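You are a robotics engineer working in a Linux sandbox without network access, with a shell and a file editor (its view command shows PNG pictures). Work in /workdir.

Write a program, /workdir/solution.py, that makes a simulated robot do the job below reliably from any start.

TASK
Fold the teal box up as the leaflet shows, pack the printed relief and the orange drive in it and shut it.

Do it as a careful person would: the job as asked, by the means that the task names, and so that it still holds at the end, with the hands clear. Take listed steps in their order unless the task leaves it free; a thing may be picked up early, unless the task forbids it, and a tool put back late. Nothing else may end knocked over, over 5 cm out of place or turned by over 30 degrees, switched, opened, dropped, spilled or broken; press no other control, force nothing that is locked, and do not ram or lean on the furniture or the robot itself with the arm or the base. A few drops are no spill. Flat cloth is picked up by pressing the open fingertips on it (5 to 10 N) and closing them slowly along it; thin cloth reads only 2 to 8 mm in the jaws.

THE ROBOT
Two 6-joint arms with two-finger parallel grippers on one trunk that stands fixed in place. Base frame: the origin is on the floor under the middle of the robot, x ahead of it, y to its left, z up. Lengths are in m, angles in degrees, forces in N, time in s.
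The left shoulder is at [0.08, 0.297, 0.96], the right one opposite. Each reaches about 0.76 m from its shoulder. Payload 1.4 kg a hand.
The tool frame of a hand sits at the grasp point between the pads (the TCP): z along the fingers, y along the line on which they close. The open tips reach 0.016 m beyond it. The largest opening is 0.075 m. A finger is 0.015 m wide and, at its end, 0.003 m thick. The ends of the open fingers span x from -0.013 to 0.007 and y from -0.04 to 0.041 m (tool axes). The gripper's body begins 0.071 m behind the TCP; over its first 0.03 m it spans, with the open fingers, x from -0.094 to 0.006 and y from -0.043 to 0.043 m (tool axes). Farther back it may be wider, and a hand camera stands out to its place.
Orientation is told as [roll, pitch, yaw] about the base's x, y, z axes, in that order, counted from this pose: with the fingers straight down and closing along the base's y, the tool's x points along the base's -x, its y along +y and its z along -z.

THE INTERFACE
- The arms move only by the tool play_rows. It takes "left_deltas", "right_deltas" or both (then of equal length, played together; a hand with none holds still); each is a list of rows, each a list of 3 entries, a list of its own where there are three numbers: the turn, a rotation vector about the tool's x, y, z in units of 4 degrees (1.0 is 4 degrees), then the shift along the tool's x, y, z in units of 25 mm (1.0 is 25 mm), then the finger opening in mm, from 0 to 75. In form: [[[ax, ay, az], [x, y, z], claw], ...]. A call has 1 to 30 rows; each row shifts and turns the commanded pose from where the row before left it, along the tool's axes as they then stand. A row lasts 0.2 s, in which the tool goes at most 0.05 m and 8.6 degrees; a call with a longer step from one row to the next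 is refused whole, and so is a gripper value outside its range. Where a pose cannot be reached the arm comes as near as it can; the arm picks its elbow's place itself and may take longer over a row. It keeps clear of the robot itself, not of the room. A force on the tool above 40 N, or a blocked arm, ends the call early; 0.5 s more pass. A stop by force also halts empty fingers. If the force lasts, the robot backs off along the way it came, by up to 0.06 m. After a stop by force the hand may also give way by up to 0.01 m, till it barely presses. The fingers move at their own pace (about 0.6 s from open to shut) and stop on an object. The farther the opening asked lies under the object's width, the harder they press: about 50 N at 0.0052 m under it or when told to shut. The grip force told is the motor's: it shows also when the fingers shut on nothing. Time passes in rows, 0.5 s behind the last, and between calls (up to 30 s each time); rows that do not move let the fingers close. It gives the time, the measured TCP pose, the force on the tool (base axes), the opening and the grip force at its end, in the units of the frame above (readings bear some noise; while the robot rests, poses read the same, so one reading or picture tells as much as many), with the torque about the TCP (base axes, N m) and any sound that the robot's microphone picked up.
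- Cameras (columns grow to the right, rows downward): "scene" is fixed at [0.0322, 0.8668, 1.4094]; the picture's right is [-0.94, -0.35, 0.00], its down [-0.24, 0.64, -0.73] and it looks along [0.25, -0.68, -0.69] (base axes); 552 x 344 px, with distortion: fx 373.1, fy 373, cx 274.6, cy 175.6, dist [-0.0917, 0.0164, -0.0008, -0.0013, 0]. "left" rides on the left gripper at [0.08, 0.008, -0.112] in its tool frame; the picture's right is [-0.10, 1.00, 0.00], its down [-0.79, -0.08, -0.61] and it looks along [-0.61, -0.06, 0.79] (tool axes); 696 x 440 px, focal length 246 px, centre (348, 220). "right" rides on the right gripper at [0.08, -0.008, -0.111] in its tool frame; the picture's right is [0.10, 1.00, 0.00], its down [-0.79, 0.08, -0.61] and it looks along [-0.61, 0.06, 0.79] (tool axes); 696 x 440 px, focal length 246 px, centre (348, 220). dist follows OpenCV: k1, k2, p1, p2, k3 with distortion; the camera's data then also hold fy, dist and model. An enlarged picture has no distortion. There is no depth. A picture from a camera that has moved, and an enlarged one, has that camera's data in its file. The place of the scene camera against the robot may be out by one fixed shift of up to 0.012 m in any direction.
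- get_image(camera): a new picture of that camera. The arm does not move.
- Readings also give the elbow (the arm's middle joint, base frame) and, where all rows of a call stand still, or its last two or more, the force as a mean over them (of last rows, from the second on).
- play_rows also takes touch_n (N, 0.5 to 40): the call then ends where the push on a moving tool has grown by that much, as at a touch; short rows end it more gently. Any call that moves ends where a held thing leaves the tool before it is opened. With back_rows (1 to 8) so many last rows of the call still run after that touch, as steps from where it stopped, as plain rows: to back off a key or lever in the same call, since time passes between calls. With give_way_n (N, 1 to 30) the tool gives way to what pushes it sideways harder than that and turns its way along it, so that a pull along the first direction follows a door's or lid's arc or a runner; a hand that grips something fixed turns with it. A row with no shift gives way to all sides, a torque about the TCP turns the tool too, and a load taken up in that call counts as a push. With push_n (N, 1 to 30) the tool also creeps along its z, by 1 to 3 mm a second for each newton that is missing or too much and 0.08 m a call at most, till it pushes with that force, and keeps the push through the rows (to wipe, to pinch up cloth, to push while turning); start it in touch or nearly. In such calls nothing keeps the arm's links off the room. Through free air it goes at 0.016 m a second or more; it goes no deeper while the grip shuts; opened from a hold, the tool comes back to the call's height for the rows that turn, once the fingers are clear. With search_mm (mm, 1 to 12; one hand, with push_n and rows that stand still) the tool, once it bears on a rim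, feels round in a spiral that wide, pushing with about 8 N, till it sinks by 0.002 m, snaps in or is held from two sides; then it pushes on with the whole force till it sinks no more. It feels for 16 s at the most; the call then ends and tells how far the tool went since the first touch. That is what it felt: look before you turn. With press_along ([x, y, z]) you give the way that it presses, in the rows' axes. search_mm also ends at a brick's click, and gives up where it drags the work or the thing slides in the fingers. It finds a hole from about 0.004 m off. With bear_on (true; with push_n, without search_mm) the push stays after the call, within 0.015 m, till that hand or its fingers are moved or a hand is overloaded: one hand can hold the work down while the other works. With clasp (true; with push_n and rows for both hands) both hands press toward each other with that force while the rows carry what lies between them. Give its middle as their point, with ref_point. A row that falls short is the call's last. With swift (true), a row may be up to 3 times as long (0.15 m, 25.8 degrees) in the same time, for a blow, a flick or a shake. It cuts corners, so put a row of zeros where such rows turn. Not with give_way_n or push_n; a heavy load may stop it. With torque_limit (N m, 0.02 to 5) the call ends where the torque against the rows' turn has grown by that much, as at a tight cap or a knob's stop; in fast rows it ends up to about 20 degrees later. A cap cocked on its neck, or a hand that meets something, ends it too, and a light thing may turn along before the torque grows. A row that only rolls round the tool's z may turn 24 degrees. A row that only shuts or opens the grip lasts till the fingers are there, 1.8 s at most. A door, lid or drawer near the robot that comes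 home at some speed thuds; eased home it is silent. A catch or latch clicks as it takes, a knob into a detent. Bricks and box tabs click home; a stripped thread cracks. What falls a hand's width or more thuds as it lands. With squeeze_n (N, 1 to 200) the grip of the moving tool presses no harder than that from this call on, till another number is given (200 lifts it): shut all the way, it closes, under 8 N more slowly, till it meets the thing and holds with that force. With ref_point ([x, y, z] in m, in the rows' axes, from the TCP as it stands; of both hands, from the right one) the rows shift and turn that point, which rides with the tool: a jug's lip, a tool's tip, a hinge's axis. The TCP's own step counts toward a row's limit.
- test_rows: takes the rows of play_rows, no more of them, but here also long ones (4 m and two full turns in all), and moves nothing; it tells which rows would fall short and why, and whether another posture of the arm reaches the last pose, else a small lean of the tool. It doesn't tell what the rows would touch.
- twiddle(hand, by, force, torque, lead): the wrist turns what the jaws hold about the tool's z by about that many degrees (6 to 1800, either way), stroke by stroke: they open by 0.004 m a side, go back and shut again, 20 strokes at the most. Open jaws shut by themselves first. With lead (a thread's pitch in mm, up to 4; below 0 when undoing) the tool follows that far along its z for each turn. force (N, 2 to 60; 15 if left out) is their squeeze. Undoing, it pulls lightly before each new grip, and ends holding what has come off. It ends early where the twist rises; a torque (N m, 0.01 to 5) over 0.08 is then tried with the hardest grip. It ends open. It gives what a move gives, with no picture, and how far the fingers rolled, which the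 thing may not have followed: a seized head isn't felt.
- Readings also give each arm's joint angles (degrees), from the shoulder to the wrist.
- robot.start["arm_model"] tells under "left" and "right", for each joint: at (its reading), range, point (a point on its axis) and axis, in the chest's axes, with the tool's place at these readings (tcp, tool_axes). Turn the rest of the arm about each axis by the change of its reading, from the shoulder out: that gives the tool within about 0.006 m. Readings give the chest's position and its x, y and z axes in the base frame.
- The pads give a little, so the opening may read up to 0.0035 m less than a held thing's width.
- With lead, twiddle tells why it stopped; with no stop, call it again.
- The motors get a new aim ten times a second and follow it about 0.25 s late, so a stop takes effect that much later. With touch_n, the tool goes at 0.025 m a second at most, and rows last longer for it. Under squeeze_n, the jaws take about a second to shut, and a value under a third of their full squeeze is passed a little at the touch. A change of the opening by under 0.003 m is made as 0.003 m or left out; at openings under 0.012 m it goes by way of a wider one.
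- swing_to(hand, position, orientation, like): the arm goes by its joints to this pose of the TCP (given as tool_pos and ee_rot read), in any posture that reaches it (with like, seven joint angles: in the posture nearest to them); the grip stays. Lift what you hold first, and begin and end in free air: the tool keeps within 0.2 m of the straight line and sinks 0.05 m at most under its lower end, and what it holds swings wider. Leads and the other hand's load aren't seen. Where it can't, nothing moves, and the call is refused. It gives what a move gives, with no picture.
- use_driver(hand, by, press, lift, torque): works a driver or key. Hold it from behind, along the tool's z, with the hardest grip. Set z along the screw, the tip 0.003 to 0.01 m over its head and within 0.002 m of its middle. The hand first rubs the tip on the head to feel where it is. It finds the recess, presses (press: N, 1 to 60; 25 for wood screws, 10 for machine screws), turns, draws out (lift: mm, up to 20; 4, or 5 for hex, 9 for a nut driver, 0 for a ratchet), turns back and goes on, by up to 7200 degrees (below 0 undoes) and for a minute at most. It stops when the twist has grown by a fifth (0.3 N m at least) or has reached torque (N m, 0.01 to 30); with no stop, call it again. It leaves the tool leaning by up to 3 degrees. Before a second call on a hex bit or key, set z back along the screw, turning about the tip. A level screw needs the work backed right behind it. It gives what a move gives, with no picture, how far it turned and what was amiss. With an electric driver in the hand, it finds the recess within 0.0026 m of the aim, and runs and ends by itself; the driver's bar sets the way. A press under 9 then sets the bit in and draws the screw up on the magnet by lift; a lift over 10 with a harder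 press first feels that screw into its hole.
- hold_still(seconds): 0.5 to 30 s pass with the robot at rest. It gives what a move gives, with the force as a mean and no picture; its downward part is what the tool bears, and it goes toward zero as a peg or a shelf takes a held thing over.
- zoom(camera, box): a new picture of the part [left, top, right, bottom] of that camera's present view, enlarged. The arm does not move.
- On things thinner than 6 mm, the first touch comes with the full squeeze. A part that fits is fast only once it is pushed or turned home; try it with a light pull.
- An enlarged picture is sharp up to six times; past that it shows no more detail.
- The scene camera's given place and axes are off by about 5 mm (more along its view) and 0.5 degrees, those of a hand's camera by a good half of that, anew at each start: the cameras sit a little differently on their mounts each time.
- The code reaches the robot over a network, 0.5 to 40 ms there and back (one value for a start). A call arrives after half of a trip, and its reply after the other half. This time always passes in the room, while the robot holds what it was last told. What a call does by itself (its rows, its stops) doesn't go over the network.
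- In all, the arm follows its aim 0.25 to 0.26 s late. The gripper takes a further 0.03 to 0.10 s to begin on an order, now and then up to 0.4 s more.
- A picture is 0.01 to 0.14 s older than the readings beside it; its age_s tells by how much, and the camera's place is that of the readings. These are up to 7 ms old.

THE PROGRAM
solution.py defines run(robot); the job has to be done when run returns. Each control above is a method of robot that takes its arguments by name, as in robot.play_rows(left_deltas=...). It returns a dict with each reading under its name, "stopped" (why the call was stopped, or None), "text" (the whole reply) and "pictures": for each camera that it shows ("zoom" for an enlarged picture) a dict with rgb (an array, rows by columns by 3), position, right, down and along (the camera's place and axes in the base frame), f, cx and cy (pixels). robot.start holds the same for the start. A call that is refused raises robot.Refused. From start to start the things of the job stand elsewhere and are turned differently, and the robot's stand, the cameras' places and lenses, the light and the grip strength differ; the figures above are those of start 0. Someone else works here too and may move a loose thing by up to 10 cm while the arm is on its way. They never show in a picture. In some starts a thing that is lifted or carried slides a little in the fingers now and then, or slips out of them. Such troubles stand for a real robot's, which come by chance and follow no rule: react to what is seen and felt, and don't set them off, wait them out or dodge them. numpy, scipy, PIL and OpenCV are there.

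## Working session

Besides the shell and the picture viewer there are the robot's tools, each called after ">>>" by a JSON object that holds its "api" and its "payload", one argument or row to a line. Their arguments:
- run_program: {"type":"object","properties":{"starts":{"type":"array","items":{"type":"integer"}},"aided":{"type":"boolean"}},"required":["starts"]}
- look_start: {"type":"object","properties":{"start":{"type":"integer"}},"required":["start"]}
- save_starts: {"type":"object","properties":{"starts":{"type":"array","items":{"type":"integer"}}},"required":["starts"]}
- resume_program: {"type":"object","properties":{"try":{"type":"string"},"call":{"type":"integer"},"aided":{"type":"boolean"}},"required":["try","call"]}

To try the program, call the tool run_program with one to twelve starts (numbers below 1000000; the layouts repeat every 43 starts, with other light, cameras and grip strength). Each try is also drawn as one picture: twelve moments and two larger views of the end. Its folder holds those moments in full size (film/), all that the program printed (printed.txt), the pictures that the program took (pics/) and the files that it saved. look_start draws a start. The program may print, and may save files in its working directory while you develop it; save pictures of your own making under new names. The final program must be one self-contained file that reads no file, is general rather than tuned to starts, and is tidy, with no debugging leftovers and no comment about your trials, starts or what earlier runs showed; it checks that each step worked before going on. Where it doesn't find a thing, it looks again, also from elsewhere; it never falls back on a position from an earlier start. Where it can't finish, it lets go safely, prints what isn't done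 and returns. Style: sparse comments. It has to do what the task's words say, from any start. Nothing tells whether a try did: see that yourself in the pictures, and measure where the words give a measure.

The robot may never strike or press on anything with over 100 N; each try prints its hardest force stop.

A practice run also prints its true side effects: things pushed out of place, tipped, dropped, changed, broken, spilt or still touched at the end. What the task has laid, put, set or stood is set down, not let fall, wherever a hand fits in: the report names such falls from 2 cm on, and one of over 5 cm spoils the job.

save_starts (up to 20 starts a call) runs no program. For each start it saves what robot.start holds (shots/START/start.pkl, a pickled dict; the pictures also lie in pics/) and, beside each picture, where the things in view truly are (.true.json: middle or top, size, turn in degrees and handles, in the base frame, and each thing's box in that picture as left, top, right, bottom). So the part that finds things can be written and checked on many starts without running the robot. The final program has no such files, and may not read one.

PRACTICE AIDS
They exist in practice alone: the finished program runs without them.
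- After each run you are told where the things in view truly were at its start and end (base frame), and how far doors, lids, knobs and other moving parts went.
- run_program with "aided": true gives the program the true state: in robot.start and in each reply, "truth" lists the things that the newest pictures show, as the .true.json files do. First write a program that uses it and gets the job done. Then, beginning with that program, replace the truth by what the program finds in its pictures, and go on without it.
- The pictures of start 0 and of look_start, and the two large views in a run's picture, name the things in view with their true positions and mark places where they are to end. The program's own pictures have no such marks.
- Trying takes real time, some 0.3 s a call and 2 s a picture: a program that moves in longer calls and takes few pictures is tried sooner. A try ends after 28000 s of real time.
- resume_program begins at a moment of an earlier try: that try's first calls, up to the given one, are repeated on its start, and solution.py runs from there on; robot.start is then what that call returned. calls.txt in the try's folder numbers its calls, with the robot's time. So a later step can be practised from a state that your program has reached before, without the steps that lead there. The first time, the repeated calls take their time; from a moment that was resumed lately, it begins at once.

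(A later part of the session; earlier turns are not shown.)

```bash
cd /workdir; cat src/b_world.py src/c_arm.py
```

```text
from b_vision import *


def corners(xs, ys, zs):
    return np.array([(x, y, z) for x in xs for y in ys for z in zs], float)


class Ground:
    """A plan of the table: its near edge, its right end, and how much room there is at each place."""
    CELL, CORNER = 5.0, np.array([50, -700])
    GRID = np.dstack([*(CORNER[:, None, None] + CELL * np.mgrid[:180, :290]), np.full((180, 290), TABLE)])

    def __init__(self, views, box):
        seen = wood = 0
        for pic, T in views:
            px = pic.project(T, self.GRID)
            near = 1 / (1 + (norm(self.GRID - T[:3, 3], axis=2) / 350) ** 4)
            seen, wood = seen + near * sample(pic.shown, px), wood + near * sample(pic.shown * pic.wood, px)
        card = np.zeros(self.GRID.shape[:2], 'u1')
        for outline in CARD.outlines():
            cv2.fillConvexPoly(card, np.int32(self.cells(apply(box, outline)) + 0.5), 1)
        wood, known = wood > 0.55 * seen + 1e-3, (seen > 1e-2) & (card == 0)
        x, y = self.GRID[..., 0], self.GRID[..., 1]

        def begin(region, axis):
            share = (wood & region).sum(axis) / ((known & region).sum(axis) + 5)
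            return np.argmax(np.convolve(share > 0.6, np.ones(10), 'valid') > 9)

        self.edge = x[begin((y > -250) & (y < 450), 1), 0]
        self.end = y[0, begin((x > self.edge + 30) & (x < self.edge + 220), 0)]
        taken = ~wood & (cv2.dilate(card, np.ones((3, 3), 'u1')) == 0) & (x > self.edge + 120) & (y > self.end + 30)
        disc = cv2.getStructuringElement(cv2.MORPH_ELLIPSE, (19, 19))
        blocked = cv2.dilate(cv2.morphologyEx(taken.astype('u1'), cv2.MORPH_OPEN, disc), np.ones((7, 7), 'u1')) & taken
        self.field = self.CELL * (cv2.distanceTransform(1 - blocked, cv2.DIST_L2, 5) - cv2.distanceTransform(blocked, cv2.DIST_L2, 5))

    def cells(self, P):
        return ((np.asarray(P)[..., :2] - self.CORNER) / self.CELL)[..., ::-1]

    def room(self, P):
        """Distance to the leaflet, which leans away."""
        return (sample(self.field, self.cells(P), 200) + 0.4 * (P[:, 2] - TABLE)).min()

    def support(self, P):
        return (P[:, :2] - [self.edge, self.end]).min()


class Thing:
    """A block-shaped thing to pack; its pose has x along its length."""

    def __init__(self, name, size):
        self.name, self.size, self.pose = name, size, None
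        length, width, height = size
        self.corners = corners((-length / 2, length / 2), (-width / 2, width / 2), (0, height))
        self.points = corners(np.linspace(-0.5, 0.5, 13) * length, np.linspace(-0.5, 0.5, 7) * width, (0, height + 5))

    def boxed(self):
        return self.pose[2, 3] > TABLE + 1

    def distance(self, T, P):
        return (np.abs(apply(inv(T), P)[:, :2]) - np.array(self.size[:2]) / 2).max(1).min()

    def evidence(self, pic):
        own = pic.orange
        if self.name == 'drive':
            count, labels = cv2.connectedComponents(own.astype('u1'))
            filled = np.zeros(own.shape, 'u1')
            for k in np.where(np.bincount(labels.ravel()) > 40)[0][1:]:
                cv2.fillConvexPoly(filled, cv2.convexHull(np.argwhere(labels == k)[:, ::-1].astype('i4')), 1)
            own = own | (filled > 0) & ~pic.wood & (pic.teal < 0.5)
        else:
            own = ~(pic.wood | pic.orange | (pic.teal > 0.5))
        return (2 * own.astype('f4') - 1) * pic.shown

    def candidates(self, pic, T, evidence, allowed):
        plan = sample(evidence, pic.project(T, Ground.GRID + self.size[2] / 2 * Z)).astype('f4')
        yaws, scores = np.arange(0, 180, 15), []
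        for yaw in yaws:
            shape = np.zeros((41, 41), 'u1')
            px = (self.corners @ rot(Z, yaw).T)[:, 1::-1] / Ground.CELL + 20
            cv2.fillConvexPoly(shape, cv2.convexHull(np.int32(16 * px)), 1, shift=4)
            pattern = 2 * shape.astype('f4') - cv2.dilate(shape, np.ones((7, 7), 'u1'))
            scores.append(cv2.filter2D(plan, -1, pattern) / np.abs(pattern).sum())
        best = np.max(scores, 0) * allowed
        for _ in range(4):
            i, j = np.unravel_index(best.argmax(), best.shape)
            if best[i, j] > 0.3:
                yield np.r_[Ground.GRID[i, j, :2], yaws[np.argmax(scores, 0)[i, j]]]
                best[max(i - 10, 0):i + 11, max(j - 10, 0):j + 11] = 0

    def find(self, pic, T, allowed, floor=0):
        """The best match of the thing's silhouette: its quality, the share of it in view, and its pose."""
        evidence, found = self.evidence(pic), []

        def cover(p, grow=1.0):
            px = pic.outline(T, apply(raised(planar(*p), floor), self.corners * [(1 + grow) / 2, grow, 1]))
            low = np.clip(px.min(0), 0, 2000).astype(int)
            part = evidence[low[1]:max(int(px[:, 1].max()) + 2, 0), low[0]:max(int(px[:, 0].max()) + 2, 0)]
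            mask = np.zeros(part.shape, 'u1')
            if part.size:
                cv2.fillConvexPoly(mask, np.int32(16 * (px - low)), 1, shift=4)
            return np.array([part[mask > 0].sum(), np.abs(part[mask > 0]).sum(), cv2.contourArea(px)])

        for p in self.candidates(pic, T, evidence, allowed):
            for step in (6, 6, 4, 4, 2, 2, 1, 1):
                p = max((p + step * d for d in corners(*[(0, -1, 1)] * 3)), key=lambda q: cover(q)[0])
            inner, ring = cover(p), cover(p, 1.5) - cover(p, 1.15)
            quality = (inner[0] / (inner[1] + 1) - ring[0] / (ring[1] + 1)) / 2
            if inner[1] > max(0.5 * inner[2], 120):
                found.append((quality, min(inner[1] / inner[2], 1), raised(planar(*p), floor)))
        return max((f for f in found if f[0] > 0.6), key=lambda f: f[0], default=None)
from b_world import *


class Stopped(Trouble):
    pass


def aim(T, gap=None, force=(0, 0, 0), off=0):
    """A waypoint for the fingertips' middle, with a force to exert `off` along the closing line."""
    force = np.asarray(force, float)
    return T, gap, np.r_[force, np.cross(off * T[:3, 1], force)]


def moved(M, point):
    T, gap, wrench = point if isinstance(point, tuple) else aim(point)
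    return M @ T, gap, (wrench.reshape(2, 3) @ M[:3, :3].T).ravel()


class Arm:
    """Kinematics of one soft arm. Forces are exerted by commanding the joints' spring deflection."""
    JOINTS = [0, 1, 3, 4, 5, 6]
    STIFF = np.radians([80e3, 80e3, 80e3, 10e3, 10e3, 10e3])
    SAG = np.array([0, 65, 80, 280, 350, 0]) * 1e-6
    PLAY = np.array([0.14, 0.02, 0.02, 0.04, 0.07, 0.08])
    LAG = np.array([0.13, 0.35, 0.3, 0.22, 0.2, 0.22])
    MASS = np.array([1.3, 0.9, 0.45, 0.35, 0.7])
    TIP = pose([0, 0, 16])
    FINGER = np.array([(0, -6, 3), (27, -31, 6.5), (47, -49, 16), (60, -90, 27), (75, -90, 27)])

    def __init__(self, start, hand):
        model = start['arm_model'][hand]
        chest = pose(1000 * np.array(start['chest position']), np.array(start['chest axes']).T)
        self.hand, self.side = hand, 1 if hand == 'left' else -1
        self.zero, self.limits = np.array(model['at'])[self.JOINTS], np.array(model['range'], float)[self.JOINTS].T
        self.pivots = apply(chest, 1000 * np.array(model['point'])[self.JOINTS])
        self.axes = np.array([unit(chest[:3, :3] @ model['axis'][j]) for j in self.JOINTS])
        tool = Rotation.from_matrix(chest[:3, :3] @ np.array(model['tool_axes']).T).as_matrix()
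        self.home = pose(apply(chest, 1000 * np.array(model['tcp'])), tool)
        self.error, self.base, self.fix = np.zeros(12), np.eye(4), np.eye(4)
        self.q, self.way = self.zero.copy(), np.zeros(6)
        self.read(start)
        self.mount = inv(self.chain(self.q)[0]) @ Picture(start['pictures'][hand]).T
        self.gap = min(self.opening, 75)
        self.adopt()

    def chain(self, q):
        R, t, pivots, axes = np.eye(3), np.zeros(3), [], []
        for p, axis, angle in zip(self.pivots, self.axes, q - self.zero):
            pivots.append(R @ p + t)
            axes.append(R @ axis)
            turn = rot(axis, angle)
            t, R = t + R @ (p - turn @ p), R @ turn
        return pose(t, R) @ self.home, np.array(pivots), np.array(axes)

    def inverse(self, T, q, bounds=(-180, 180), weight=3.5):
        """weight: how many mm of miss a degree of miss counts for."""
        for _ in range(50):
            F, P, A = self.chain(q)
            miss = np.r_[T[:3, 3] - F[:3, 3], weight * rotvec(T[:3, :3] @ F[:3, :3].T)]
            if norm(miss) < 0.01:
                break
            J = np.vstack([np.radians(np.cross(A, F[:3, 3] - P)).T, weight * A.T])
            for _ in range(2):
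                d = np.linalg.solve(J.T @ J + 0.003 * np.eye(6), J.T @ miss)
                J[:, (q <= bounds[0]) & (d < 0) | (q >= bounds[1]) & (d > 0)] = 0
            last, q = q, np.clip(q + d * min(1, 23 / (np.abs(d).max() + 1e-9)), *bounds)
            if np.abs(q - last).max() < 1e-3:
                break
        return q, norm(miss)

    def read(self, reply):
        T = pose(1000 * np.array(reply[self.hand + '_tool_pos']), rpy(*reply[self.hand + '_ee_rot']))
        q = self.inverse(T, np.array(reply[self.hand + '_joint angles'])[self.JOINTS])[0]
        self.way, self.q = np.clip(self.way + (q - self.q) / 0.2, -1, 1), q
        self.force = np.array(reply[self.hand + '_wrist_force'])
        self.opening, self.grip = 1000 * reply[self.hand + '_finger_gap'], reply[self.hand + '_grip_force']

    def adopt(self):
        """Takes the measured posture as the commanded one."""
        self.sent, self.meant = self.q.copy(), self.q.copy()
        self.wrench, self.trim = np.zeros(6), np.zeros(6)
        self.goal = self.tip(self.meant)

    def weight(self, q):
        T, P, A = self.chain(q)
        centres = np.vstack([(P[1:5] + P[2:6]) / 2, P[5] + 40 * T[:3, 2]])
        moment = np.cumsum((centres * self.MASS[:, None])[::-1], 0)[::-1]
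        lever = moment - np.cumsum(self.MASS[::-1])[::-1, None] * P[1:]
        return np.r_[0, (np.cross(lever, -9.81 * Z) * A[1:]).sum(1)]

    def bent(self):
        """The present posture with the links' give and the joints' play."""
        d = self.sent - self.q
        load = self.STIFF * np.sign(d) * np.maximum(np.abs(d) - self.LAG, 0)
        return self.q + self.SAG * (self.weight(self.q) - load) - self.PLAY * self.way

    def tip(self, q=None):
        q = self.bent() if q is None else q + self.SAG * self.weight(q)
        return self.fix @ self.base @ self.chain(q + self.error[:6])[0] @ self.TIP

    def eye(self, q=None, error=None):
        q, error = self.bent() if q is None else q, self.error if error is None else error
        return self.base @ self.chain(q + error[:6])[0] @ self.mount @ shift(error[6:])

    def shape(self, gap):
        """Corners of the hand's convex parts, from the fingertips' middle."""
        rings = [[corners((x, 6), (s * gap / 2, s * (gap / 2 + thick)), (-h,)) for h, x, thick in self.FINGER] for s in (1, -1)]
        return [np.vstack(pair) for r in rings for pair in zip(r, r[1:])] + [corners((-94, 0), (-47, 47), (-125, -78))]

    def clearance(self, T, gap, P):
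        """How far the hand and its camera stay from these points."""
        Q = apply(inv(T), P)
        x, y, h = Q[:, 0], np.abs(Q[:, 1]) - gap / 2, -Q[:, 2]
        back, thick = [np.interp(h, self.FINGER[:, 0], self.FINGER[:, k]) for k in (1, 2)]
        fingers = np.max([-h, 0.75 * (back - x), x - 6, -y, y - thick], 0)
        return min(fingers.min(), norm(Q - [80, 0, -128], axis=1).min() - 26)

    def joints(self, T, near, weight=3.5):
        offset = self.error[:6] + self.SAG * self.weight(near)
        bounds = self.limits + offset + [[1, 1, 16, 1, 1, 1], [-1] * 6]
        q, miss = self.inverse(inv(self.fix @ self.base) @ T @ inv(self.TIP), near + offset, bounds, weight)
        return q - self.error[:6] - self.SAG * self.weight(q), miss

    def bearing(self, p):
        return atan2(*(p - self.pivots[0])[1::-1])

    def bias(self, q, wrench):
        F, P, A = self.chain(q)
        J = np.cross(A, (F @ self.TIP)[:3, 3] - P)
        bias = (J @ wrench[:3] + A @ wrench[3:]) * (1 / self.STIFF + self.SAG)
        return bias * min(1, 103 / (norm(np.radians(bias) @ J) + 1e-9))

    def leeway(self, q):
        """How far the camera stays from the robot's shelf and the arm's foot."""
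        x, y, z = self.eye(q)[:3, 3]
        return min(np.hypot(max(x - 162, 0), max(z - 852, 0)) - 24, np.hypot(x - 70, y - self.pivots[0, 1]) - 98)

    def posture(self, T, wrench=np.zeros(6)):
        """Joint angles for a pose, and their margin to the limits and the trunk (below zero if out of reach)."""
        turn = self.zero[0] + self.axes[0, 2] * (self.bearing(T[:3, 3]) - self.bearing(self.home[:3, 3]))
        for roll in (0, -85, 85):
            q, miss = self.joints(T, np.array([turn, 55, 80, 35, 90, roll]))
            if miss < 0.1:
                sent = q + self.bias(q, wrench)
                wrist = min(self.chain(k)[1][3:, 0].min() for k in (q, sent))
                return q, min(*(sent - self.limits[0]), *(self.limits[1] - sent), q[2] - 28, wrist - 228, self.leeway(q))
        return q, -miss

    def margin(self, *points):
        return min(self.posture(*(p[::2] if isinstance(p, tuple) else (p,)))[1] for p in points)

    def command(self, T, gap, wrench):
        """Joint command for a waypoint, with a lead against the joints' friction. At a limit, the tilt yields."""
        q, miss = self.joints(T, self.meant)
        if miss > 0.1:
            q, miss = self.joints(T, self.meant, 0.4)
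        if miss > 8:
            raise Stopped('the %s hand cannot reach there' % self.hand)
        if np.abs(q - self.meant).max() > 1e-3:
            self.trim = (self.LAG + self.PLAY) * np.tanh((q - self.meant) / 0.15)
        self.meant, self.goal, self.gap, self.wrench = q, T, gap, wrench
        return np.r_[np.clip(q + self.trim + self.bias(q, wrench), *self.limits), gap]

    def step(self, q0, q1):
        return unshift(inv(self.chain(q0[:6])[0]) @ self.chain(q1[:6])[0])

    def miss(self):
        return (self.tip() - self.goal)[:3, 3]


class Mover:
    """Plays waypoints on the robot and keeps the arms' state."""

    def __init__(self, robot):
        self.robot = robot
        self.left, self.right = self.arms = Arm(robot.start, 'left'), Arm(robot.start, 'right')
        self.clicks, self.held, self.setbacks = 0, None, 0

    def other(self, arm):
        return self.right if arm is self.left else self.left

    def call(self, name, **arguments):
        try:
            reply = getattr(self.robot, name)(**arguments)
        except self.robot.Refused as refusal:
            raise Stopped('a call was refused: %s' % refusal)
        if 'left_tool_pos' in reply:
            for arm in self.arms:
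                arm.read(reply)
        self.clicks += str(reply.get('heard')).count('click')
        return reply

    def hold(self, seconds):
        self.call('hold_still', seconds=seconds)

    def send(self, arm, plan, **options):
        """Plays joint commands, cut into rows that keep within the limits of a row."""
        way = [np.r_[arm.sent, plan[0][6]]]
        for command in plan:
            s = arm.step(way[-1], command)
            way += list(np.linspace(way[-1], command, int(max(norm(s[:3]) / 46, norm(s[3:]) / 8)) + 2)[1:])
        steps = [(arm.step(a, b), float(np.clip(b[6], 0, 75))) for a, b in zip(way, way[1:31])]
        rows = [[(s[3:] / 4).tolist(), (s[:3] / 25).tolist(), gap] for s, gap in steps]
        reply = self.call('play_rows', **{arm.hand + '_deltas': rows}, **options)
        arm.sent, rest = way[len(rows)][:6], way[len(rows) + 1:]
        stop = reply.get('stopped') or ('out of reach' if 'out of reach' in reply.get('text', '') else '')
        row = re.search(r'row (\d+).*left the tool', stop)
        if row and not self.held:
            # Card that slips out from between the pads ends the call too.
            arm.sent, rest = arm.q.copy(), way[min(int(row[1]) + 1, len(way) - 1):]
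        elif stop:
            arm.adopt()
            raise Stopped('a move was cut short: %s' % stop)
        if rest:
            self.send(arm, rest, **options)

    def go(self, arm, *way, pace=35, **options):
        """Moves along straight lines through the waypoints, at most `pace` mm a row."""
        plan = []
        for point in way:
            T, gap, wrench = point if isinstance(point, tuple) else aim(point)
            T0, gap0, wrench0 = arm.goal, arm.gap, arm.wrench
            gap = gap0 if gap is None else gap
            d = unshift(inv(T0) @ T)
            n = int(max(norm(d[:3]) / pace, norm(d[3:]) / 7, norm((wrench - wrench0)[:3]) / 5) - 1e-6) + 1
            for t in np.arange(1, n + 1) / n:
                plan.append(arm.command(mix(T0, T, t), gap0 + t * (gap - gap0), wrench0 + t * (wrench - wrench0)))
        self.send(arm, plan, **options)

    def route(self, arm, T):
        """Poses on the way to T by the joints, never lower than the lower end."""
        q0, q1 = arm.meant, arm.posture(T)[0]
        fine = [arm.tip(q) for q in np.linspace(q0, q1, int(np.abs(q1 - q0).max() / 1.5) + 2)]
        floor, way = min(fine[0][2, 3], T[2, 3]), [fine[0]]
        for P, after in zip(fine[1:], fine[2:]):
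            d = unshift(inv(way[-1]) @ after)
            if norm(d[:3]) > 38 or norm(d[3:]) > 6.9:
                way.append(raised(P, max(floor - P[2, 3], 0)))
        return way[1:] + [T]

    def travel(self, arm, point, gap=None):
        T, gap = point[:2] if isinstance(point, tuple) else (point, gap)
        self.go(arm, *[aim(P, gap) for P in self.route(arm, T)], pace=44)
        self.resync(arm)

    def resync(self, arm):
        """In free air: mends the record of the command where a stop has changed it."""
        if np.abs(arm.q + arm.LAG * arm.way - arm.sent).max() > 1.3:
            goal, gap = arm.goal, arm.gap
            arm.adopt()
            arm.sent = arm.q + arm.LAG * arm.way
            self.go(arm, aim(goal, gap))

    def settle(self, arm, within=1.5):
        """In free air: trims the command until the tips are where they should be."""
        self.resync(arm)
        for _ in range(2):
            if norm(arm.miss()) > within:
                arm.trim = np.clip(arm.trim + 0.8 * (arm.meant - arm.q + arm.PLAY * arm.way), -1.1, 1.1)
                self.send(arm, [np.r_[np.clip(arm.meant + arm.trim, *arm.limits), arm.gap]])
```

```bash
cd /workdir; cat src/d_eyes.py src/e_things.py
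```

```text
from c_arm import *


class Watcher(Mover):
    """Keeps the box's place and hinge angles up to date from the hand cameras."""

    def __init__(self, robot):
        super().__init__(robot)
        self.box, self.angles, self.ground, self.views = None, {}, None, []

    def picture(self, arm, data=None):
        if not data:
            self.hold(0.5)
            data = self.call('get_image', camera=arm.hand)['pictures'][arm.hand]
        pic = Picture(data)
        for part in arm.shape(arm.opening):
            pic.hide(inv(arm.TIP) @ arm.mount, part)
        if self.ground is None:
            self.views.append((pic, arm, arm.bent()))
        return pic

    def look(self, arm, options=({},), span=15):
        """options: (hinge, low, high), or a list of possible angles for the hinges that may have moved far."""
        if len(options) == 3:
            options = [{options[0]: a} for a in np.arange(options[1], options[2] + 1, 3)]
        for span in (span, 40, 120):
            pic = self.picture(arm)
            eye = arm.eye()
            fit = CARD.track(pic, inv(self.box) @ eye, self.angles, options, span)
            if fit['count'] >= 35 and fit['share'] >= (0.45 if fit['count'] > 90 else 0.55):
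                break
        else:
            raise Trouble('the box is not where it was expected')
        seen = eye @ inv(fit['T'])
        self.box = planar(*flat(seen))
        arm.fix = self.box @ inv(seen)
        arm.goal = arm.tip(arm.meant)
        self.angles = {k: a if 'ear' in k else max(a, 0) for k, a in fit['angles'].items()}
        return fit

    def facing(self, arm, p, lean=0, turn=0, roll=0):
        """A pose with the fingers down at p, leaning away from the arm's foot."""
        return pose(p, rot(Z, arm.bearing(p)) @ rpy(roll, -lean, 0) @ rot(Z, turn))

    def overlook(self, span):
        self.travel(self.left, self.facing(self.left, apply(self.box, [0, 60, 130])), 75)
        self.look(self.left, span=span)

    def park(self, arm):
        self.travel(arm, self.facing(arm, np.array([290, 430 * arm.side, TABLE + 190])), 75)

    def sight(self, arm, yaws, pic=None):
        """Finds the flat blank anywhere in this hand's picture."""
        pic = pic or self.picture(arm)
        fits = [CARD.refine(pic, inv(B) @ arm.eye(), {}, {}, (16, 12, 9, 6, 4, 3, 2, 2), (40, 40, 30, 5, 5, 8))
                for B in CARD.search(pic, arm.eye(), yaws)]
        return max((f for f in fits if f['count'] > 70 and f['share'] > 0.7), key=lambda f: f['count'], default=None)

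    def find_box(self):
        arm = self.left
        yaws, spots = np.arange(-180, 180, 4), [(420, 220), (330, 30), (340, 360), (340, 190)]
        fit = self.sight(arm, yaws, self.picture(arm, self.robot.start['pictures'][arm.hand]))
        self.picture(self.right, self.robot.start['pictures']['right'])
        while not fit:
            if not spots:
                raise Trouble('the flat box is not to be seen')
            self.travel(arm, pose([*spots.pop(), TABLE + 260], rpy(0, -8, 0)), 75)
            fit = self.sight(arm, yaws)
        self.box = planar(*flat(arm.eye() @ inv(fit['T'])))
        return [(arm.bent(), fit)]

    def calibrate(self, arm, views):
        """Finds the arm's joint and camera errors from views of the flat blank."""
        spots = apply(self.box, [[0, v, 0] for v in range(-60, 200, 20)])
        spot = spots[norm(spots[:, :2] - [380, 170 * arm.side], axis=1).argmin()]
        foot, known = arm.pivots[0] * [1, 1, 0], self.box
        out = unit(spot * [1, 1, 0] - foot)
        for back, height, lean, turn, roll in ((50, 150, 8, 0, 0), (120, 160, 5, 55, 0), (80, 105, 20, 20, -25),
                                               (80, 105, 20, -20, 25), (120, 125, 12, -55, 0)):
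            for r in np.arange(min((spot - foot) @ out - back, 370 / max(out[0], 0.8)), 150, -10):
                T = self.facing(arm, foot + r * out + (TABLE + height) * Z, lean, turn, roll)
                if arm.margin(T) > 6:
                    self.travel(arm, T, 75)
                    fit = self.sight(arm, flat(self.box)[2] + np.arange(-12, 13, 3))
                    if fit:
                        views.append((arm.bent(), fit))
                        known = self.adjust(arm, views, known)
                    break
        if len(views) < 3:
            raise Trouble('the %s hand cannot see the box' % arm.hand)
        if arm is self.left:
            self.box = planar(*flat(known))
        arm.base = self.box @ inv(known)
        arm.goal = arm.tip(arm.meant)

    def adjust(self, arm, views, box):
        """Fits the arm's errors and the box's place, as this arm would read it, to the views."""
        spread = np.array([1, 1, 1, 2.5, 2.5, 2.5, 2, 2, 3, 0.25, 0.25, 0.25, 99, 99, 3, 0.4, 0.4, 99])
        level = planar(*flat(box))
        roots = [np.linalg.cholesky(fit['H'] + 1e-6 * np.eye(6)).T / np.sqrt(fit['count']) / 0.2 for _, fit in views]

        def residuals(x):
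            into = inv(level @ shift(x[12:]))
            misfit = [root @ unshift(into @ arm.eye(q, x[:12]) @ inv(fit['T'])) for root, (q, fit) in zip(roots, views)]
            return np.r_[np.ravel(misfit), x / spread]

        x = least_squares(residuals, np.r_[arm.error, np.zeros(6)], loss='soft_l1', f_scale=3).x
        arm.error = x[:12]
        arm.goal = arm.tip(arm.meant)
        return level @ shift(x[12:])

    def angle(self, *names):
        return sum(self.angles.get(name, 0) for name in names)


class Crease:
    """Hand poses in the plane across a crease: s runs outward from it, z up from the table."""

    def __init__(self, job, arm, at, way, flip, lean=0, room=56):
        self.job, self.arm, self.origin, self.way = job, arm, np.r_[at, 0.0], np.r_[way, 0.0]
        self.flip, self.lean, self.room, self.lead = flip, lean, room, 0

    def tips(self, s, z, roll, gap, force=(0, 0), outer=False, shut=None):
        """Puts the inner (or outer) fingertip at s, z; a positive roll lifts the outer one."""
        across = self.way * cos(roll) + Z * sin(roll)
        R = frame(self.way * sin(roll) - Z * cos(roll), self.flip * np.cross(Z, self.way)) @ rot(Y, -self.lean)
        half = -gap / 2 if outer else gap / 2
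        T = self.job.box @ pose(self.origin + s * self.way + z * Z + half * across, R)
        push = self.job.box[:3, :3] @ (force[0] * self.way + force[1] * Z)
        return aim(T, gap if shut is None else shut, push, -half * np.sign(R[:, 1] @ across))

    def where(self):
        """Measured (s, z) of the inner and the outer fingertip."""
        T = inv(self.job.box) @ self.arm.tip()
        half = T[:3, 1] * np.sign(T[:3, 1] @ self.way) * self.arm.opening / 2
        return (T[:3, 3] - self.origin + [-half, half]) @ np.c_[self.way, Z]
from d_eyes import *


class Handler(Watcher):
    """Finds, shifts and carries the things to pack."""

    def __init__(self, robot):
        super().__init__(robot)
        self.things = [Thing('relief', (118, 52, 16)), Thing('drive', (95, 52, 18))]

    def note(self, *words):
        pass

    def lift(self, arm, height, gap=None):
        self.go(arm, aim(arm.goal, gap), raised(arm.goal, max(TABLE + height - arm.goal[2, 3], 1)))

    def lookouts(self):
        spots = ((330, -210, 0, 0), (400, -130, 22, -35), (390, -260, 22, 35), (290, -60, -6, 0), (290, -340, -6, 0),
                 (370, 60, 15, 0), (470, -200, 30, 0))
        return [self.facing(self.right, np.array([x, y, TABLE + 200]), lean, turn) for x, y, lean, turn in spots]

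    def spy(self, thing, pic, eye, share=0.9):
        """Looks for the thing in one picture; true if it was seen clearly."""
        x, y = Ground.GRID[..., 0], Ground.GRID[..., 1]
        found = thing.find(pic, eye, (x > self.ground.edge) & (y > self.ground.end) & (x < 820) & (self.ground.field > -30))
        if found and (found[1] > share or thing.pose is None):
            thing.pose = found[2]
        self.note(None, thing, found)
        return bool(found) and found[1] > share and norm((found[2] - eye)[:3, 3]) < 520

    def search(self, things):
        arm, missing = self.right, list(things)
        self.lift(arm, 150, 75)
        for T in self.lookouts():
            if missing:
                self.travel(arm, T, 75)
                pic = self.picture(arm)
                missing = [thing for thing in missing if not self.spy(thing, pic, arm.eye())]
        for thing in missing:
            if thing.pose is None:
                raise Trouble('the %s is not to be seen' % thing.name)

    def survey(self):
        """Maps the table and finds the things on it."""
        for T in self.lookouts()[:2]:
            self.travel(self.right, T, 75)
            self.picture(self.right)
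        views, self.views = [(pic, arm.eye(q)) for pic, arm, q in self.views], []
        self.ground = Ground(views, self.box)
        self.search([thing for thing in self.things if not any(self.spy(thing, *view) for view in views[:-3:-1])])

    def locate(self, thing):
        """Takes a close look at the thing, and searches for it if it has gone."""
        arm = self.right
        for attempt in range(3):
            p = thing.pose[:3, 3]
            out = unit((p - arm.pivots[0]) * [1, 1, 0])
            views = [self.facing(arm, p - back * out + 130 * Z, lean, 25 * attempt)
                     for back, lean in ((0, 0), (-30, -8), (40, 12), (90, 25), (140, 35), (200, 40))]
            self.lift(arm, 110, 75)
            self.travel(arm, next((T for T in views if arm.margin(T) > 5), views[-1]), 75)
            if self.spy(thing, self.picture(arm), arm.eye(), 0.75):
                return
            thing.pose = None
            self.search([thing])
        raise Trouble('the %s is not to be made out' % thing.name)

    def card(self, B=None):
        return apply(self.box if B is None else B, CARD.place(CARD.frames(self.angles), slice(None, None, 3)))

    def others(self, thing):
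        return np.vstack([apply(other.pose, other.points) for other in self.things if other is not thing])

    def fits(self, thing, T, gap):
        """Whether the right hand has room at this pose."""
        arm, card = self.right, self.card()
        near = np.vstack([self.others(thing), card[card[:, 2] > TABLE + 8]])
        hand = apply(T, np.vstack(arm.shape(gap) + [[80, 0, -128]]))
        room = self.ground.room(hand) - min(self.ground.room(apply(thing.pose, thing.corners)), 8)
        return arm.clearance(T, gap, near) > 2 and room > 0 and hand[-1, 2] > TABLE + 45

    def grip(self, P, lean):
        return P @ pose([4 * sin(lean), 0, 6.5 + 4 * sin(lean)], rpy(0, -lean, 0))

    def grips(self, P, lean):
        """The reachable ones of the two ways to hold a thing across its width."""
        options = [self.grip(P @ pose(R=rot(Z, turn)), lean) for turn in (0, 180)]
        return [T for T in options if self.right.margin(T, raised(T, 65), T @ pose(-60 * Z)) > 7]

    def carry(self, thing, targets, leans, height):
        """Brings the thing to the first target that can be reached. None if there is none."""
        picks = [(lean, T, gap) for gap in (75, 63) for lean in leans for T in self.grips(thing.pose, lean) if self.fits(thing, T, gap)]
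        plan = next(((*pick, G) for Q in targets for pick in picks for G in self.grips(Q, pick[0]) if self.fits(thing, G, 52)), None)
        if plan is None:
            return None
        lean, T, gap, G = plan
        if self.take(thing, T, gap, lean):
            self.bring(G, lean, height)
            thing.pose = G @ inv(self.grip(np.eye(4), lean))
            self.put(G)
        return True

    def take(self, thing, T, gap, lean):
        arm, before = self.right, thing.pose
        self.travel(arm, raised(T @ pose(-60 * Z), 35), 75)
        self.go(arm, T @ pose(-60 * Z))
        if not thing.boxed():
            if not self.spy(thing, self.picture(arm), arm.eye(), 0.55):
                return False
            along, across, yaw = flat(inv(before) @ thing.pose)
            if abs(along) > 25 or abs(across) > 15 or abs(wrap(yaw, 180)) > 15:
                return False
            T = before @ pose(across * Y, rot(Z, wrap(yaw, 180))) @ inv(before) @ T
        self.go(arm, aim(T @ pose(-32 * Z), gap))
        self.settle(arm)
        self.go(arm, T, T, pace=7)
        if arm.miss()[2] < 6:
            self.go(arm, aim(T, 55), *[aim(T, 40)] * 5, squeeze_n=40)
            if 45 < arm.opening < 56:
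                self.held = T, lean
                return True
        self.go(arm, *[aim(T, gap)] * 3, T @ pose(-60 * Z))
        return False

    def bring(self, G, lean, height):
        """Carries the held thing level and low to above G."""
        arm, tilt = self.right, rpy(0, -lean, 0)
        self.go(arm, raised(arm.goal, max(G[2, 3] + height - arm.goal[2, 3], 1)), pace=15)
        way = [pose([*P[:2, 3], G[2, 3] + height], rot(Z, atan2(-P[0, 1], P[1, 1])) @ tilt) for P in self.route(arm, raised(G, height))]
        self.go(arm, *way, pace=25)
        self.settle(arm)
        if not 45 < arm.opening < 56:
            raise Trouble('a thing slipped from the fingers')

    def put(self, G):
        arm = self.right
        self.go(arm, raised(G, 12), pace=10)
        if arm.miss()[2] > 9:
            raise Trouble('a thing met something on its way down')
        self.go(arm, raised(G, -3), raised(G, -3), pace=4)
        self.held = None
        self.go(arm, *[aim(raised(G, -1), 58)] * 4, raised(G, 25), pace=8)
        self.go(arm, raised(G, 70), aim(raised(G, 100), 75))

    def slide(self, arm, path, gap, press):
        """Presses on something with the fingertips and takes it along."""
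        T, G = path[0], path[-1]
        self.travel(arm, raised(T, 75), gap)
        self.go(arm, raised(T, 10))
        self.settle(arm, 3)
        self.go(arm, raised(T, -3), aim(T, gap, -press * Z), pace=4)
        before, lead = arm.tip(), np.zeros(3)

        def toward(P, way):
            return aim(P, gap, 0.33 * press * way / max(norm(way), 3) - press * Z)

        def short():
            return (G - T - arm.tip() + before)[:3, 3] * [1, 1, 0]

        self.go(arm, toward(T, (path[1] - T)[:3, 3]), *[toward(B, (B - A)[:3, 3]) for A, B in zip(path, path[1:])])
        for _ in range(3):
            if norm(short()) > 4:
                lead += 0.7 * short()
                self.go(arm, toward(pose(lead) @ G, short()))
        G = pose(-short()) @ G
        self.go(arm, aim(G, gap, -press * Z), G, raised(G, 110))

    def pull(self, thing, targets):
        """Slides a thing that can't be gripped where it lies."""
        arm, P = self.right, thing.pose

        def swept(Q):
            return min(thing.distance(pose(p, P[:3, :3]), self.others(thing)) for p in np.linspace(P, Q, 12)[2:, :3, 3])

        for Q in sorted(targets[:40], key=lambda Q: swept(Q) < 3)[:4]:
            for lean, turn in ((0, 0), (20, 0), (32, 90), (32, -90), (45, 90), (45, -90), (56, 90), (56, -90)):
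                T = self.facing(arm, P[:3, 3] + (thing.size[2] + 2 * sin(lean)) * Z, lean, turn)
                steps = np.linspace(0, 1, int(norm((Q - P)[:3, 3]) / 12) + 2)
                path = [self.facing(arm, T[:3, 3] + t * (Q - P)[:3, 3], lean, turn) for t in steps]
                if arm.margin(*[aim(K, 0, -7 * Z) for K in (T, path[-1])], raised(T, 75)) > 6 and self.fits(thing, T, 0):
                    self.slide(arm, path, 0, 7)
                    thing.pose = pose(Q[:3, 3], P[:3, :3])
                    return
        raise Trouble('the %s is out of reach' % thing.name)

    def in_way(self, thing, P, boxes, spare=0):
        """Whether a thing at P would hinder the box on its way through these poses, or the work at the last."""
        u, v, _ = np.abs(apply(inv(boxes[-1]), apply(P, thing.points))).T - spare
        if 'inner' not in self.angles and ((u < 138) & (v < 200) | (u < 55) & (v < 238)).any():
            return True
        gaps = [thing.distance(P, self.card(B)) for B in boxes]
        return min(gaps) < (spare or min(gaps[0], 3) - 4)

    def shelves(self, thing, boxes):
        """Free places on the table from which the thing can be packed, the handiest first."""
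        places = sorted(corners(range(310, 520, 20), range(-400, -40, 20), (90, 50, 130)),
                        key=lambda p: norm((p - [400, -190, 90]) * [1, 1, 0.7]))
        found, others = [], self.others(thing)
        for Q in (planar(*p) for p in places):
            P = apply(Q, thing.corners)
            if (min(self.ground.room(P) - 15, self.ground.support(P), thing.distance(Q, others) - 18) > 12
                    and not self.in_way(thing, Q, boxes, 12) and self.grips(Q, 30)):
                found.append(Q)
            if len(found) == 25:
                break
        return found

    def shift_aside(self, thing, boxes):
        targets = self.shelves(thing, boxes)
        if not targets:
            raise Trouble('there is no room for the %s' % thing.name)
        if not self.carry(thing, targets, (10, 0, 20, 30, 38), 58 if self.angles else 36):
            self.pull(thing, targets)
        self.locate(thing)

    def clear(self, boxes):
        for thing in sorted(self.things, key=lambda thing: thing.pose[0, 3]):
            if self.in_way(thing, thing.pose, boxes):
                self.park(self.left)
                self.locate(thing)
                for _ in range(4):
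                    if self.in_way(thing, thing.pose, boxes):
                        self.shift_aside(thing, boxes)
```

```bash
cd /workdir; cat src/f_stage.py src/g_fold.py
```

```text
from e_things import *


class Stager(Handler):
    """Slides the box to where a step can be done. A need is a hand, its key poses, and spots that it lands on."""

    def need(self, arm, way, spots=((0, 0, 0),)):
        return arm, [moved(inv(self.box), point) for point in way], spots

    def slacks(self, B, needs):
        x, y, yaw = flat(B)
        yield min(32 - abs(y - 140), 3 * (12 - abs(yaw)))
        yield min(self.ground.room(self.card(B)) - 4, self.ground.support(apply(B, corners((-60,), (-87, 130), (0,)))))
        for _, _, spots in needs:
            yield self.ground.room(apply(B, spots))
        for arm, way, _ in needs:
            for point in way:
                yield arm.margin(moved(B, point))

    def best_place(self, needs):
        best = (-np.inf, None)
        places = corners(range(330, 450, 10), (140, 122, 158), (0, 4, -4, 8, -8))
        for B in (planar(*p) for p in sorted(places, key=lambda p: norm((p - [381, 140, 0]) * [1, 2.5, 9]))):
            least = np.inf
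            for slack in self.slacks(B, needs):
                least = min(least, slack)
                if least <= best[0] + 1:
                    break
            else:
                best = (least, B)
            if best[0] >= 12:
                break
        return best

    def suits(self, need):
        return min(self.slacks(self.box, [need])) > 0

    def stage(self, *needs, within=None):
        """Meets the first need, and if it can the later ones too."""
        if not within and self.suits(needs[0]):
            return
        for count in sorted({len(needs), min(len(needs), 2), 1}, reverse=True):
            slack, goal = self.best_place(needs[:count])
            if slack > 6:
                break
        for _ in range(8):
            if abs(wrap(flat(goal)[2] - flat(self.box)[2])) > 60:
                self.drag(goal)
        for attempt in range(8):
            off = flat(goal) - flat(self.box)
            near = np.abs([off[0], off[1] / 2, 3 * wrap(off[2])]).max() < (within or 20) + 2 * attempt
            if near and min(self.slacks(self.box, needs[:count])) > min(slack - 5, 0) - attempt / 2:
                return
            self.drag(goal)
        raise Trouble('the box does not slide into place')

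    def holds(self):
        """Ways to take the box along: a pose of the left hand, and how hard it presses (not at all where it grips a side)."""
        sides = [(s, self.angle('side+' if s > 0 else 'side-')) for s in sorted((1, -1), key=lambda s: s * self.box[0, 0])]
        for (s, angle), lean, flip in itertools.product(sides, (0, 15, 30), (-1, 1)):
            if angle > 70:
                c = Crease(self, self.left, [81.5 * s, 20], [s, 0], flip, lean)
                yield c.tips(*(26 * ray(angle) - 1.5 * ray(angle - 90)), angle - 90, 3)[0], 0
            elif angle < 3:
                # Where the panels' corners meet, the table resists a twist least.
                yield self.box @ pose([77 * s, 108.5, 3], rpy(0, -lean, 90 + 90 * flip)), 19
        for lean, v in itertools.product((0, 12, 24, 36, 48), (0, 180, 240)):
            yield self.facing(self.left, apply(self.box, [0, v, 3]), lean), 11

    def drag(self, goal):
        """Slides the box toward the goal. Pressing fingertips slip a little in a turn, so they turn farther."""
        arm, hub = self.left, np.array([0, 108.0, 3])
        turn = wrap(flat(goal)[2] - flat(self.box)[2])
        start, end = apply(self.box, hub), apply(goal, hub)
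        if abs(turn) > 60:
            turn, end = self.turnabout(start, end, turn)
        steps = np.linspace(0, 1, int(max(norm(end - start) / 12, abs(turn) / 5)) + 2)
        boxes = [planar(*(start + t * (end - start))[:2], flat(self.box)[2] + t * turn) @ pose(-hub[1] * Y) for t in steps]
        self.clear(boxes[::len(boxes) // 10 + 1] + [boxes[-1], goal])
        self.lift(self.right, 120)
        self.park(self.right)
        for T, press in self.holds():
            path = [B @ inv(self.box) @ T for B in boxes]
            path = [pose(P[:3, 3], rot(Z, 0.3 * t * turn * (press > 0)) @ P[:3, :3]) for t, P in zip(steps, path)]
            if press and self.ground.support(np.array(path)[:, :3, 3]) < 15:
                continue
            if arm.margin(*[aim(P, 0, -press * Z) for P in path[::len(path) // 6 + 1] + path[-1:]], raised(T, 75)) > 6:
                self.lift(arm, 90)
                if press:
                    self.slide(arm, path, 75, press)
                else:
                    self.tow(arm, path)
                self.box = boxes[-1]
                self.overlook(120 if abs(turn) > 10 else 25)
                return
        raise Trouble('the box is out of reach')

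    def tow(self, arm, path):
        T, G = path[0], path[-1]
        self.travel(arm, raised(T, 75), 30)
        self.go(arm, raised(T, 26))
        self.settle(arm)
        self.go(arm, T, *[aim(T, 0)] * 4, *path, pace=13, squeeze_n=20)
        self.settle(arm)
        self.go(arm, *[aim(G, 30)] * 3, raised(G, 30), raised(G, 90))

    def turnabout(self, start, end, turn):
        """A box that lies the wrong way round first goes where it has room, then its lid swings past the far side."""
        hubs = corners(range(460, 290, -10), (end[1], end[1] - 20, end[1] + 20), (TABLE + 3,))
        hub = max(hubs, key=lambda p: min(self.ground.room(p[None]) - 240, 3 * (self.ground.support(p[None]) - 70), 10)
                  - abs(p[0] - max(end[0], self.ground.edge + 130)) / 20)
        return 0 if norm(hub - start) > 40 and abs(turn) > 140 else min(turn % 360 - 40, 55), hub
from f_stage import *


class Folder(Stager):
    """The hand moves that bend the card."""

    def pin(self, arm, u, v, press, lean=35, roll=0, brace=0):
        """Holds the card down with the shut fingertips."""
        options = [self.facing(arm, apply(self.box, [u, v, 3]), lean + k, 0, -roll * arm.side) for k in (0, -5, 5, -10, 10, -15, 15, -20)]
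        T = next((T for T in options if arm.margin(aim(T, 0, -press * Z), raised(T, 90)) > 4), options[0])
        self.travel(arm, raised(T, 90), 0)
        self.go(arm, raised(T, 10))
        self.settle(arm, 3)
        self.go(arm, raised(T, -3), aim(T, 0, -press * Z), aim(T, 0, -press * Z - brace * self.box[:3, 1]), pace=4)

    def land(self, c, d, roll, height, gap=75):
        self.go(c.arm, c.tips(-d, height, roll, gap))
        self.settle(c.arm)
        self.go(c.arm, c.tips(-d, 7, roll, gap), pace=9)

    def let_go(self, c, d, roll):
        gap = c.arm.opening
        way = ((roll, 10, 20, 12), (roll, 20, 35, 10), (roll - 4, 65, 70, 8), (roll / 2, 75, 75, 6))
        self.go(c.arm, *[c.tips(-d, 3, r, min(gap + wide, 75), (0, -force), shut=min(gap + wider, 75)) for r, wide, wider, force in way],
                c.tips(-d, 4, 7, 75, (0, -2)), c.tips(-d, 12, 0, 75))

    def catch(self, c, length, attempt, d=17, press=23):
        """Lifts a flat flap by friction on its edge, with the outer tip just down on the table."""
        arm, origin, gap = c.arm, c.origin, length + d
        squeeze, drop = ((16, 2.2), (14, 2.7), (17, 1.8), (13, 3.1))[attempt % 4]
        if self.ground.support(apply(self.box, [origin + length * c.way])) < -15:
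            drop += 2
        tilt = -atan2(drop, gap + 6)
        self.land(c, d, tilt, 14, gap + 6)
        self.go(arm, *[c.tips(-d, 3, tilt, gap + 6, (0, -force)) for force in (0, 5, press)], pace=2)
        inner, outer = c.where()
        c.origin = origin + (inner + [d, -3]) @ [c.way, Z]
        tilt = -atan2(2 * drop - (inner - outer)[1], gap + 3)
        self.go(arm, c.tips(-d, 3, tilt, gap + 6, (-5, -press)), *[c.tips(-d, 3, tilt, gap, (-5, -press), shut=length)] * 4, squeeze_n=squeeze)
        self.note(c, 'sq')
        c.origin = origin + (c.where()[0] + [d, -3]) @ [c.way, Z]
        self.go(arm, *[c.tips(-d, 3, roll, arm.opening, (-5, -press), shut=length) for roll in (0, 3, 6, 9, 12, 15, 18, 21, 24)])
        self.note(c, 'roll')
        self.let_go(c, d, 24)
        c.origin = origin

    def pinch(self, c, length, angle, end, seconds, press=22, top=28):
        """Bends a flap further: one tip bears on the box, the other pad gets under the edge, the hand rolls."""
        arm, origin, d = c.arm, c.origin, min(69 - length * cos(angle), 0.78 * c.room)
        gap = d + length * cos(angle) + 1.5 * sin(angle)

        def bear(roll, gap, shut=None, force=press):
            return c.tips(-d, 3, roll, gap, (0, -force), shut=shut)

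        self.land(c, d, -1, length * sin(angle) + 12)
        self.go(arm, bear(-1, 75, force=0), bear(-1, 75, force=5), bear(-1, 75), *[bear(-1, gap, gap - 8)] * 4, pace=2, squeeze_n=5)
        self.note(c, 'sq')
        c.origin = origin + (c.where()[0] + [d, -3]) @ [c.way, Z]
        lever = d + np.clip(arm.opening - gap, -6, 6)
        height = length * sin(angle) - 1.5 - 1.5 * cos(angle) + arm.opening * sin(1)
        way = []
        for roll in (*np.linspace(2, top, 9), top):
            rise = min(lever * sin(roll) + height + 1.5 * cos(roll), 0.9 * length)
            gap = lever * cos(roll) + np.sqrt(length ** 2 - rise ** 2) + 1.5 * sin(angle) - 1 - 2.5 * roll / top
            way.append(bear(roll, min(gap, arm.opening), gap))
        self.go(arm, *way, squeeze_n=14)
        self.note(c, 'roll')
        if rise > 0.82 * length and end > top + 90:
            last = (lever * sin(end) + 1.5) / sin(end - top) - 2
            self.go(arm, *[bear(top, g) for g in np.linspace(gap, min(last, gap), 7)], squeeze_n=20)
            self.note(c, 'over')
        self.hold(seconds if rise > 0.82 * length else 2)
        self.let_go(c, d, top)
        c.origin = origin

    def overfold(self, c, length, angle, end, seconds, crush=0, press=18):
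        """Closes the jaws over a standing flap, to lay it in past the upright."""
        edge = length * cos(angle) + 1.5
        d = min(68 - edge, c.room)

        def bear(roll, gap, force=press):
            return c.tips(-d, 3, roll, gap, (0, -force))

        self.land(c, d, 0, length + 10)
        self.go(c.arm, bear(0, 75, 0), bear(0, 75), pace=2, squeeze_n=30)
        path = []
        for a in np.linspace(93, end, int((end - 93) / 7) + 2):
            s, z = 0.72 * length * ray(a) + 1.5 * ray(a - 90) + [d, -1.5]
            roll = min(a - 88, 28, atan2(z, s))
            path.append((roll, (d * sin(a) + 1.5 + 1.5 * cos(a)) / sin(a - roll)))
        self.go(c.arm, *[bear(0, gap) for gap in np.arange(d + edge, d + 3, -5)], *[bear(*k) for k in path])
        self.note(c, 'overfold')
        if crush and d > 53:
            self.crush(c, crush, seconds)
        else:
            self.hold(seconds)
        self.go(c.arm, *[bear(roll, gap + 6, 10) for roll, gap in path[:2:-2]], bear(8, 70, 8), c.tips(-d, 8, 0, 75))

    def crush(self, c, press, seconds):
        """Leans on the laid-in flap with the outer tip alone."""
        gap, reach = c.arm.opening, c.where()[1] - [0, 1.5]
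        way = [c.tips(*([0, 1.5] + norm(reach) * ray(atan2(*reach[::-1]) + k)), roll, gap - k / 3, (-0.21 * press, -press), outer=True)
               for k, roll in ((4, 26), (9, 22), (15, 16), (20, 10))]
        self.go(c.arm, *way)
        self.note(c, 'crush')
        self.hold(seconds)
        self.note(c, 'held')
        self.go(c.arm, *way[2::-1])

    def crease(self, name):
        """The crease of a flap that one hand can raise, and the flap's length."""
        if name == 'top':
            return Crease(self, self.left, [-12, -129.5], [0, -1], -1, room=36), 47.1
        s = -1 if name[-1] == '-' else 1
        at, way, flip, length = {'side': ([81.5 * s, 30], [s, 0], s, 41.8), 'wing': ([77.1 * s, 221], [s, 0], -s, 33.5),
                                 'flap': ([0, 292.5], [0, 1], 1, 32)}[name[:4]]
        return Crease(self, self.left, at, way, flip), length

    def flap_need(self, name):
        c, length = self.crease(name)
        way = [c.tips(length - 69, 3, -3, 75, (0, -22)), c.tips(-44, 3, 28, 50, (0, -22))]
        return self.need(c.arm, way, c.origin + (length + 14) * c.way + np.outer([-15, 15], np.cross(Z, c.way)))

    def raise_flap(self, name, wanted, enough, end, seconds, crush=0):
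        """Bends a flap again and again until it stays up."""
        (c, length), folds, place = self.crease(name), 0, self.box[:2, 3]
        self.angles.setdefault(name, 0)
        self.lift(c.arm, 70)
        self.travel(c.arm, c.tips(-35, 75, 0, 75))
        self.look(c.arm, (name, 0, 110))
        for attempt in range(26):
            angle = self.angles[name]
            if angle >= (enough if folds else wanted) or folds == 4:
                break
            if norm(self.box[:2, 3] - place) > 25 and not self.suits(self.flap_need(name)):
                raise Trouble('the box has slid away')
            if angle < 6:
                self.catch(c, length, attempt)
            elif angle < 48:
                self.pinch(c, length, angle, min(end, 135), seconds)
            else:
                self.overfold(c, length, angle, min(end + 4 * folds * (end > 150), 170), min(seconds * (1 + folds), 25), crush)
                folds += 1
            self.go(c.arm, raised(c.arm.goal, 50), c.tips(-35, 75, 0, 75))
            self.look(c.arm, (name, 0, 110))
        if self.angles[name] < enough - 4:
            raise Trouble('the %s does not stay up' % name.strip('+-'))

    def push_ear(self, arm, su, sv, angle, end, seconds, r=36):
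        """Sweeps an ear inward with the shut fingers."""
        side, v = self.angle('side+' if su > 0 else 'side-'), sv * Y
        up, inward = su * cos(side) * X + sin(side) * Z, cos(side) * Z - su * sin(side) * X
        hinge = np.array([81.5 * su, 83.2 * sv, 1.5]) + 14 * up

        def at(a, lean, back=0):
            p = apply(self.box, hinge + r * (cos(a) * v + sin(a) * inward) + (6 + back) * (sin(a) * v - cos(a) * inward))
            return self.facing(arm, p, lean, -np.clip(wrap(sv * 90 + flat(self.box)[2] - arm.bearing(p)), -104, 104))

        lean = next((k for k in (0, 8, 16, 24, 32) if arm.margin(*[at(a, k) for a in (angle, 90, end)]) > 5), 40)
        start = at(angle, lean, 16 + 34 * cos(angle) * max(su * (inv(self.box) @ at(0, lean))[0, 0], 0))
        self.travel(arm, raised(start, 60), 0)
        self.go(arm, start)
        self.settle(arm, 2.5)
        self.go(arm, *[at(a, lean) for a in np.linspace(angle, end, int((end - angle) / 10) + 2)])
        self.note(None, 'ear %d' % lean)
        self.hold(seconds)
        self.go(arm, *[at(a, lean) for a in np.linspace(end, 60, 6)], raised(at(60, lean), 85))

    def fold_ears(self, sv, wanted, end, seconds):
        arm = self.left if sv > 0 else self.right
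        helper, names = self.other(arm), [('back ear' if sv > 0 else 'front ear') + k for k in '+-']
        self.lift(arm, 120)
        self.park(arm)
        self.pin(helper, 0, -105 * sv, 12, 35, 10)
        for su, name in zip((1, -1), names):
            for attempt in range(3):
                if self.angle(name) < wanted:
                    self.push_ear(arm, su, sv, self.angle(name), min(end + 5 * attempt, 170), seconds * (1 + attempt))
                    self.look(arm, (name, 0, 120))
        self.lift(helper, 100)
        if min(map(self.angle, names)) < wanted - 8:
            raise Trouble('an ear does not stay in')
```

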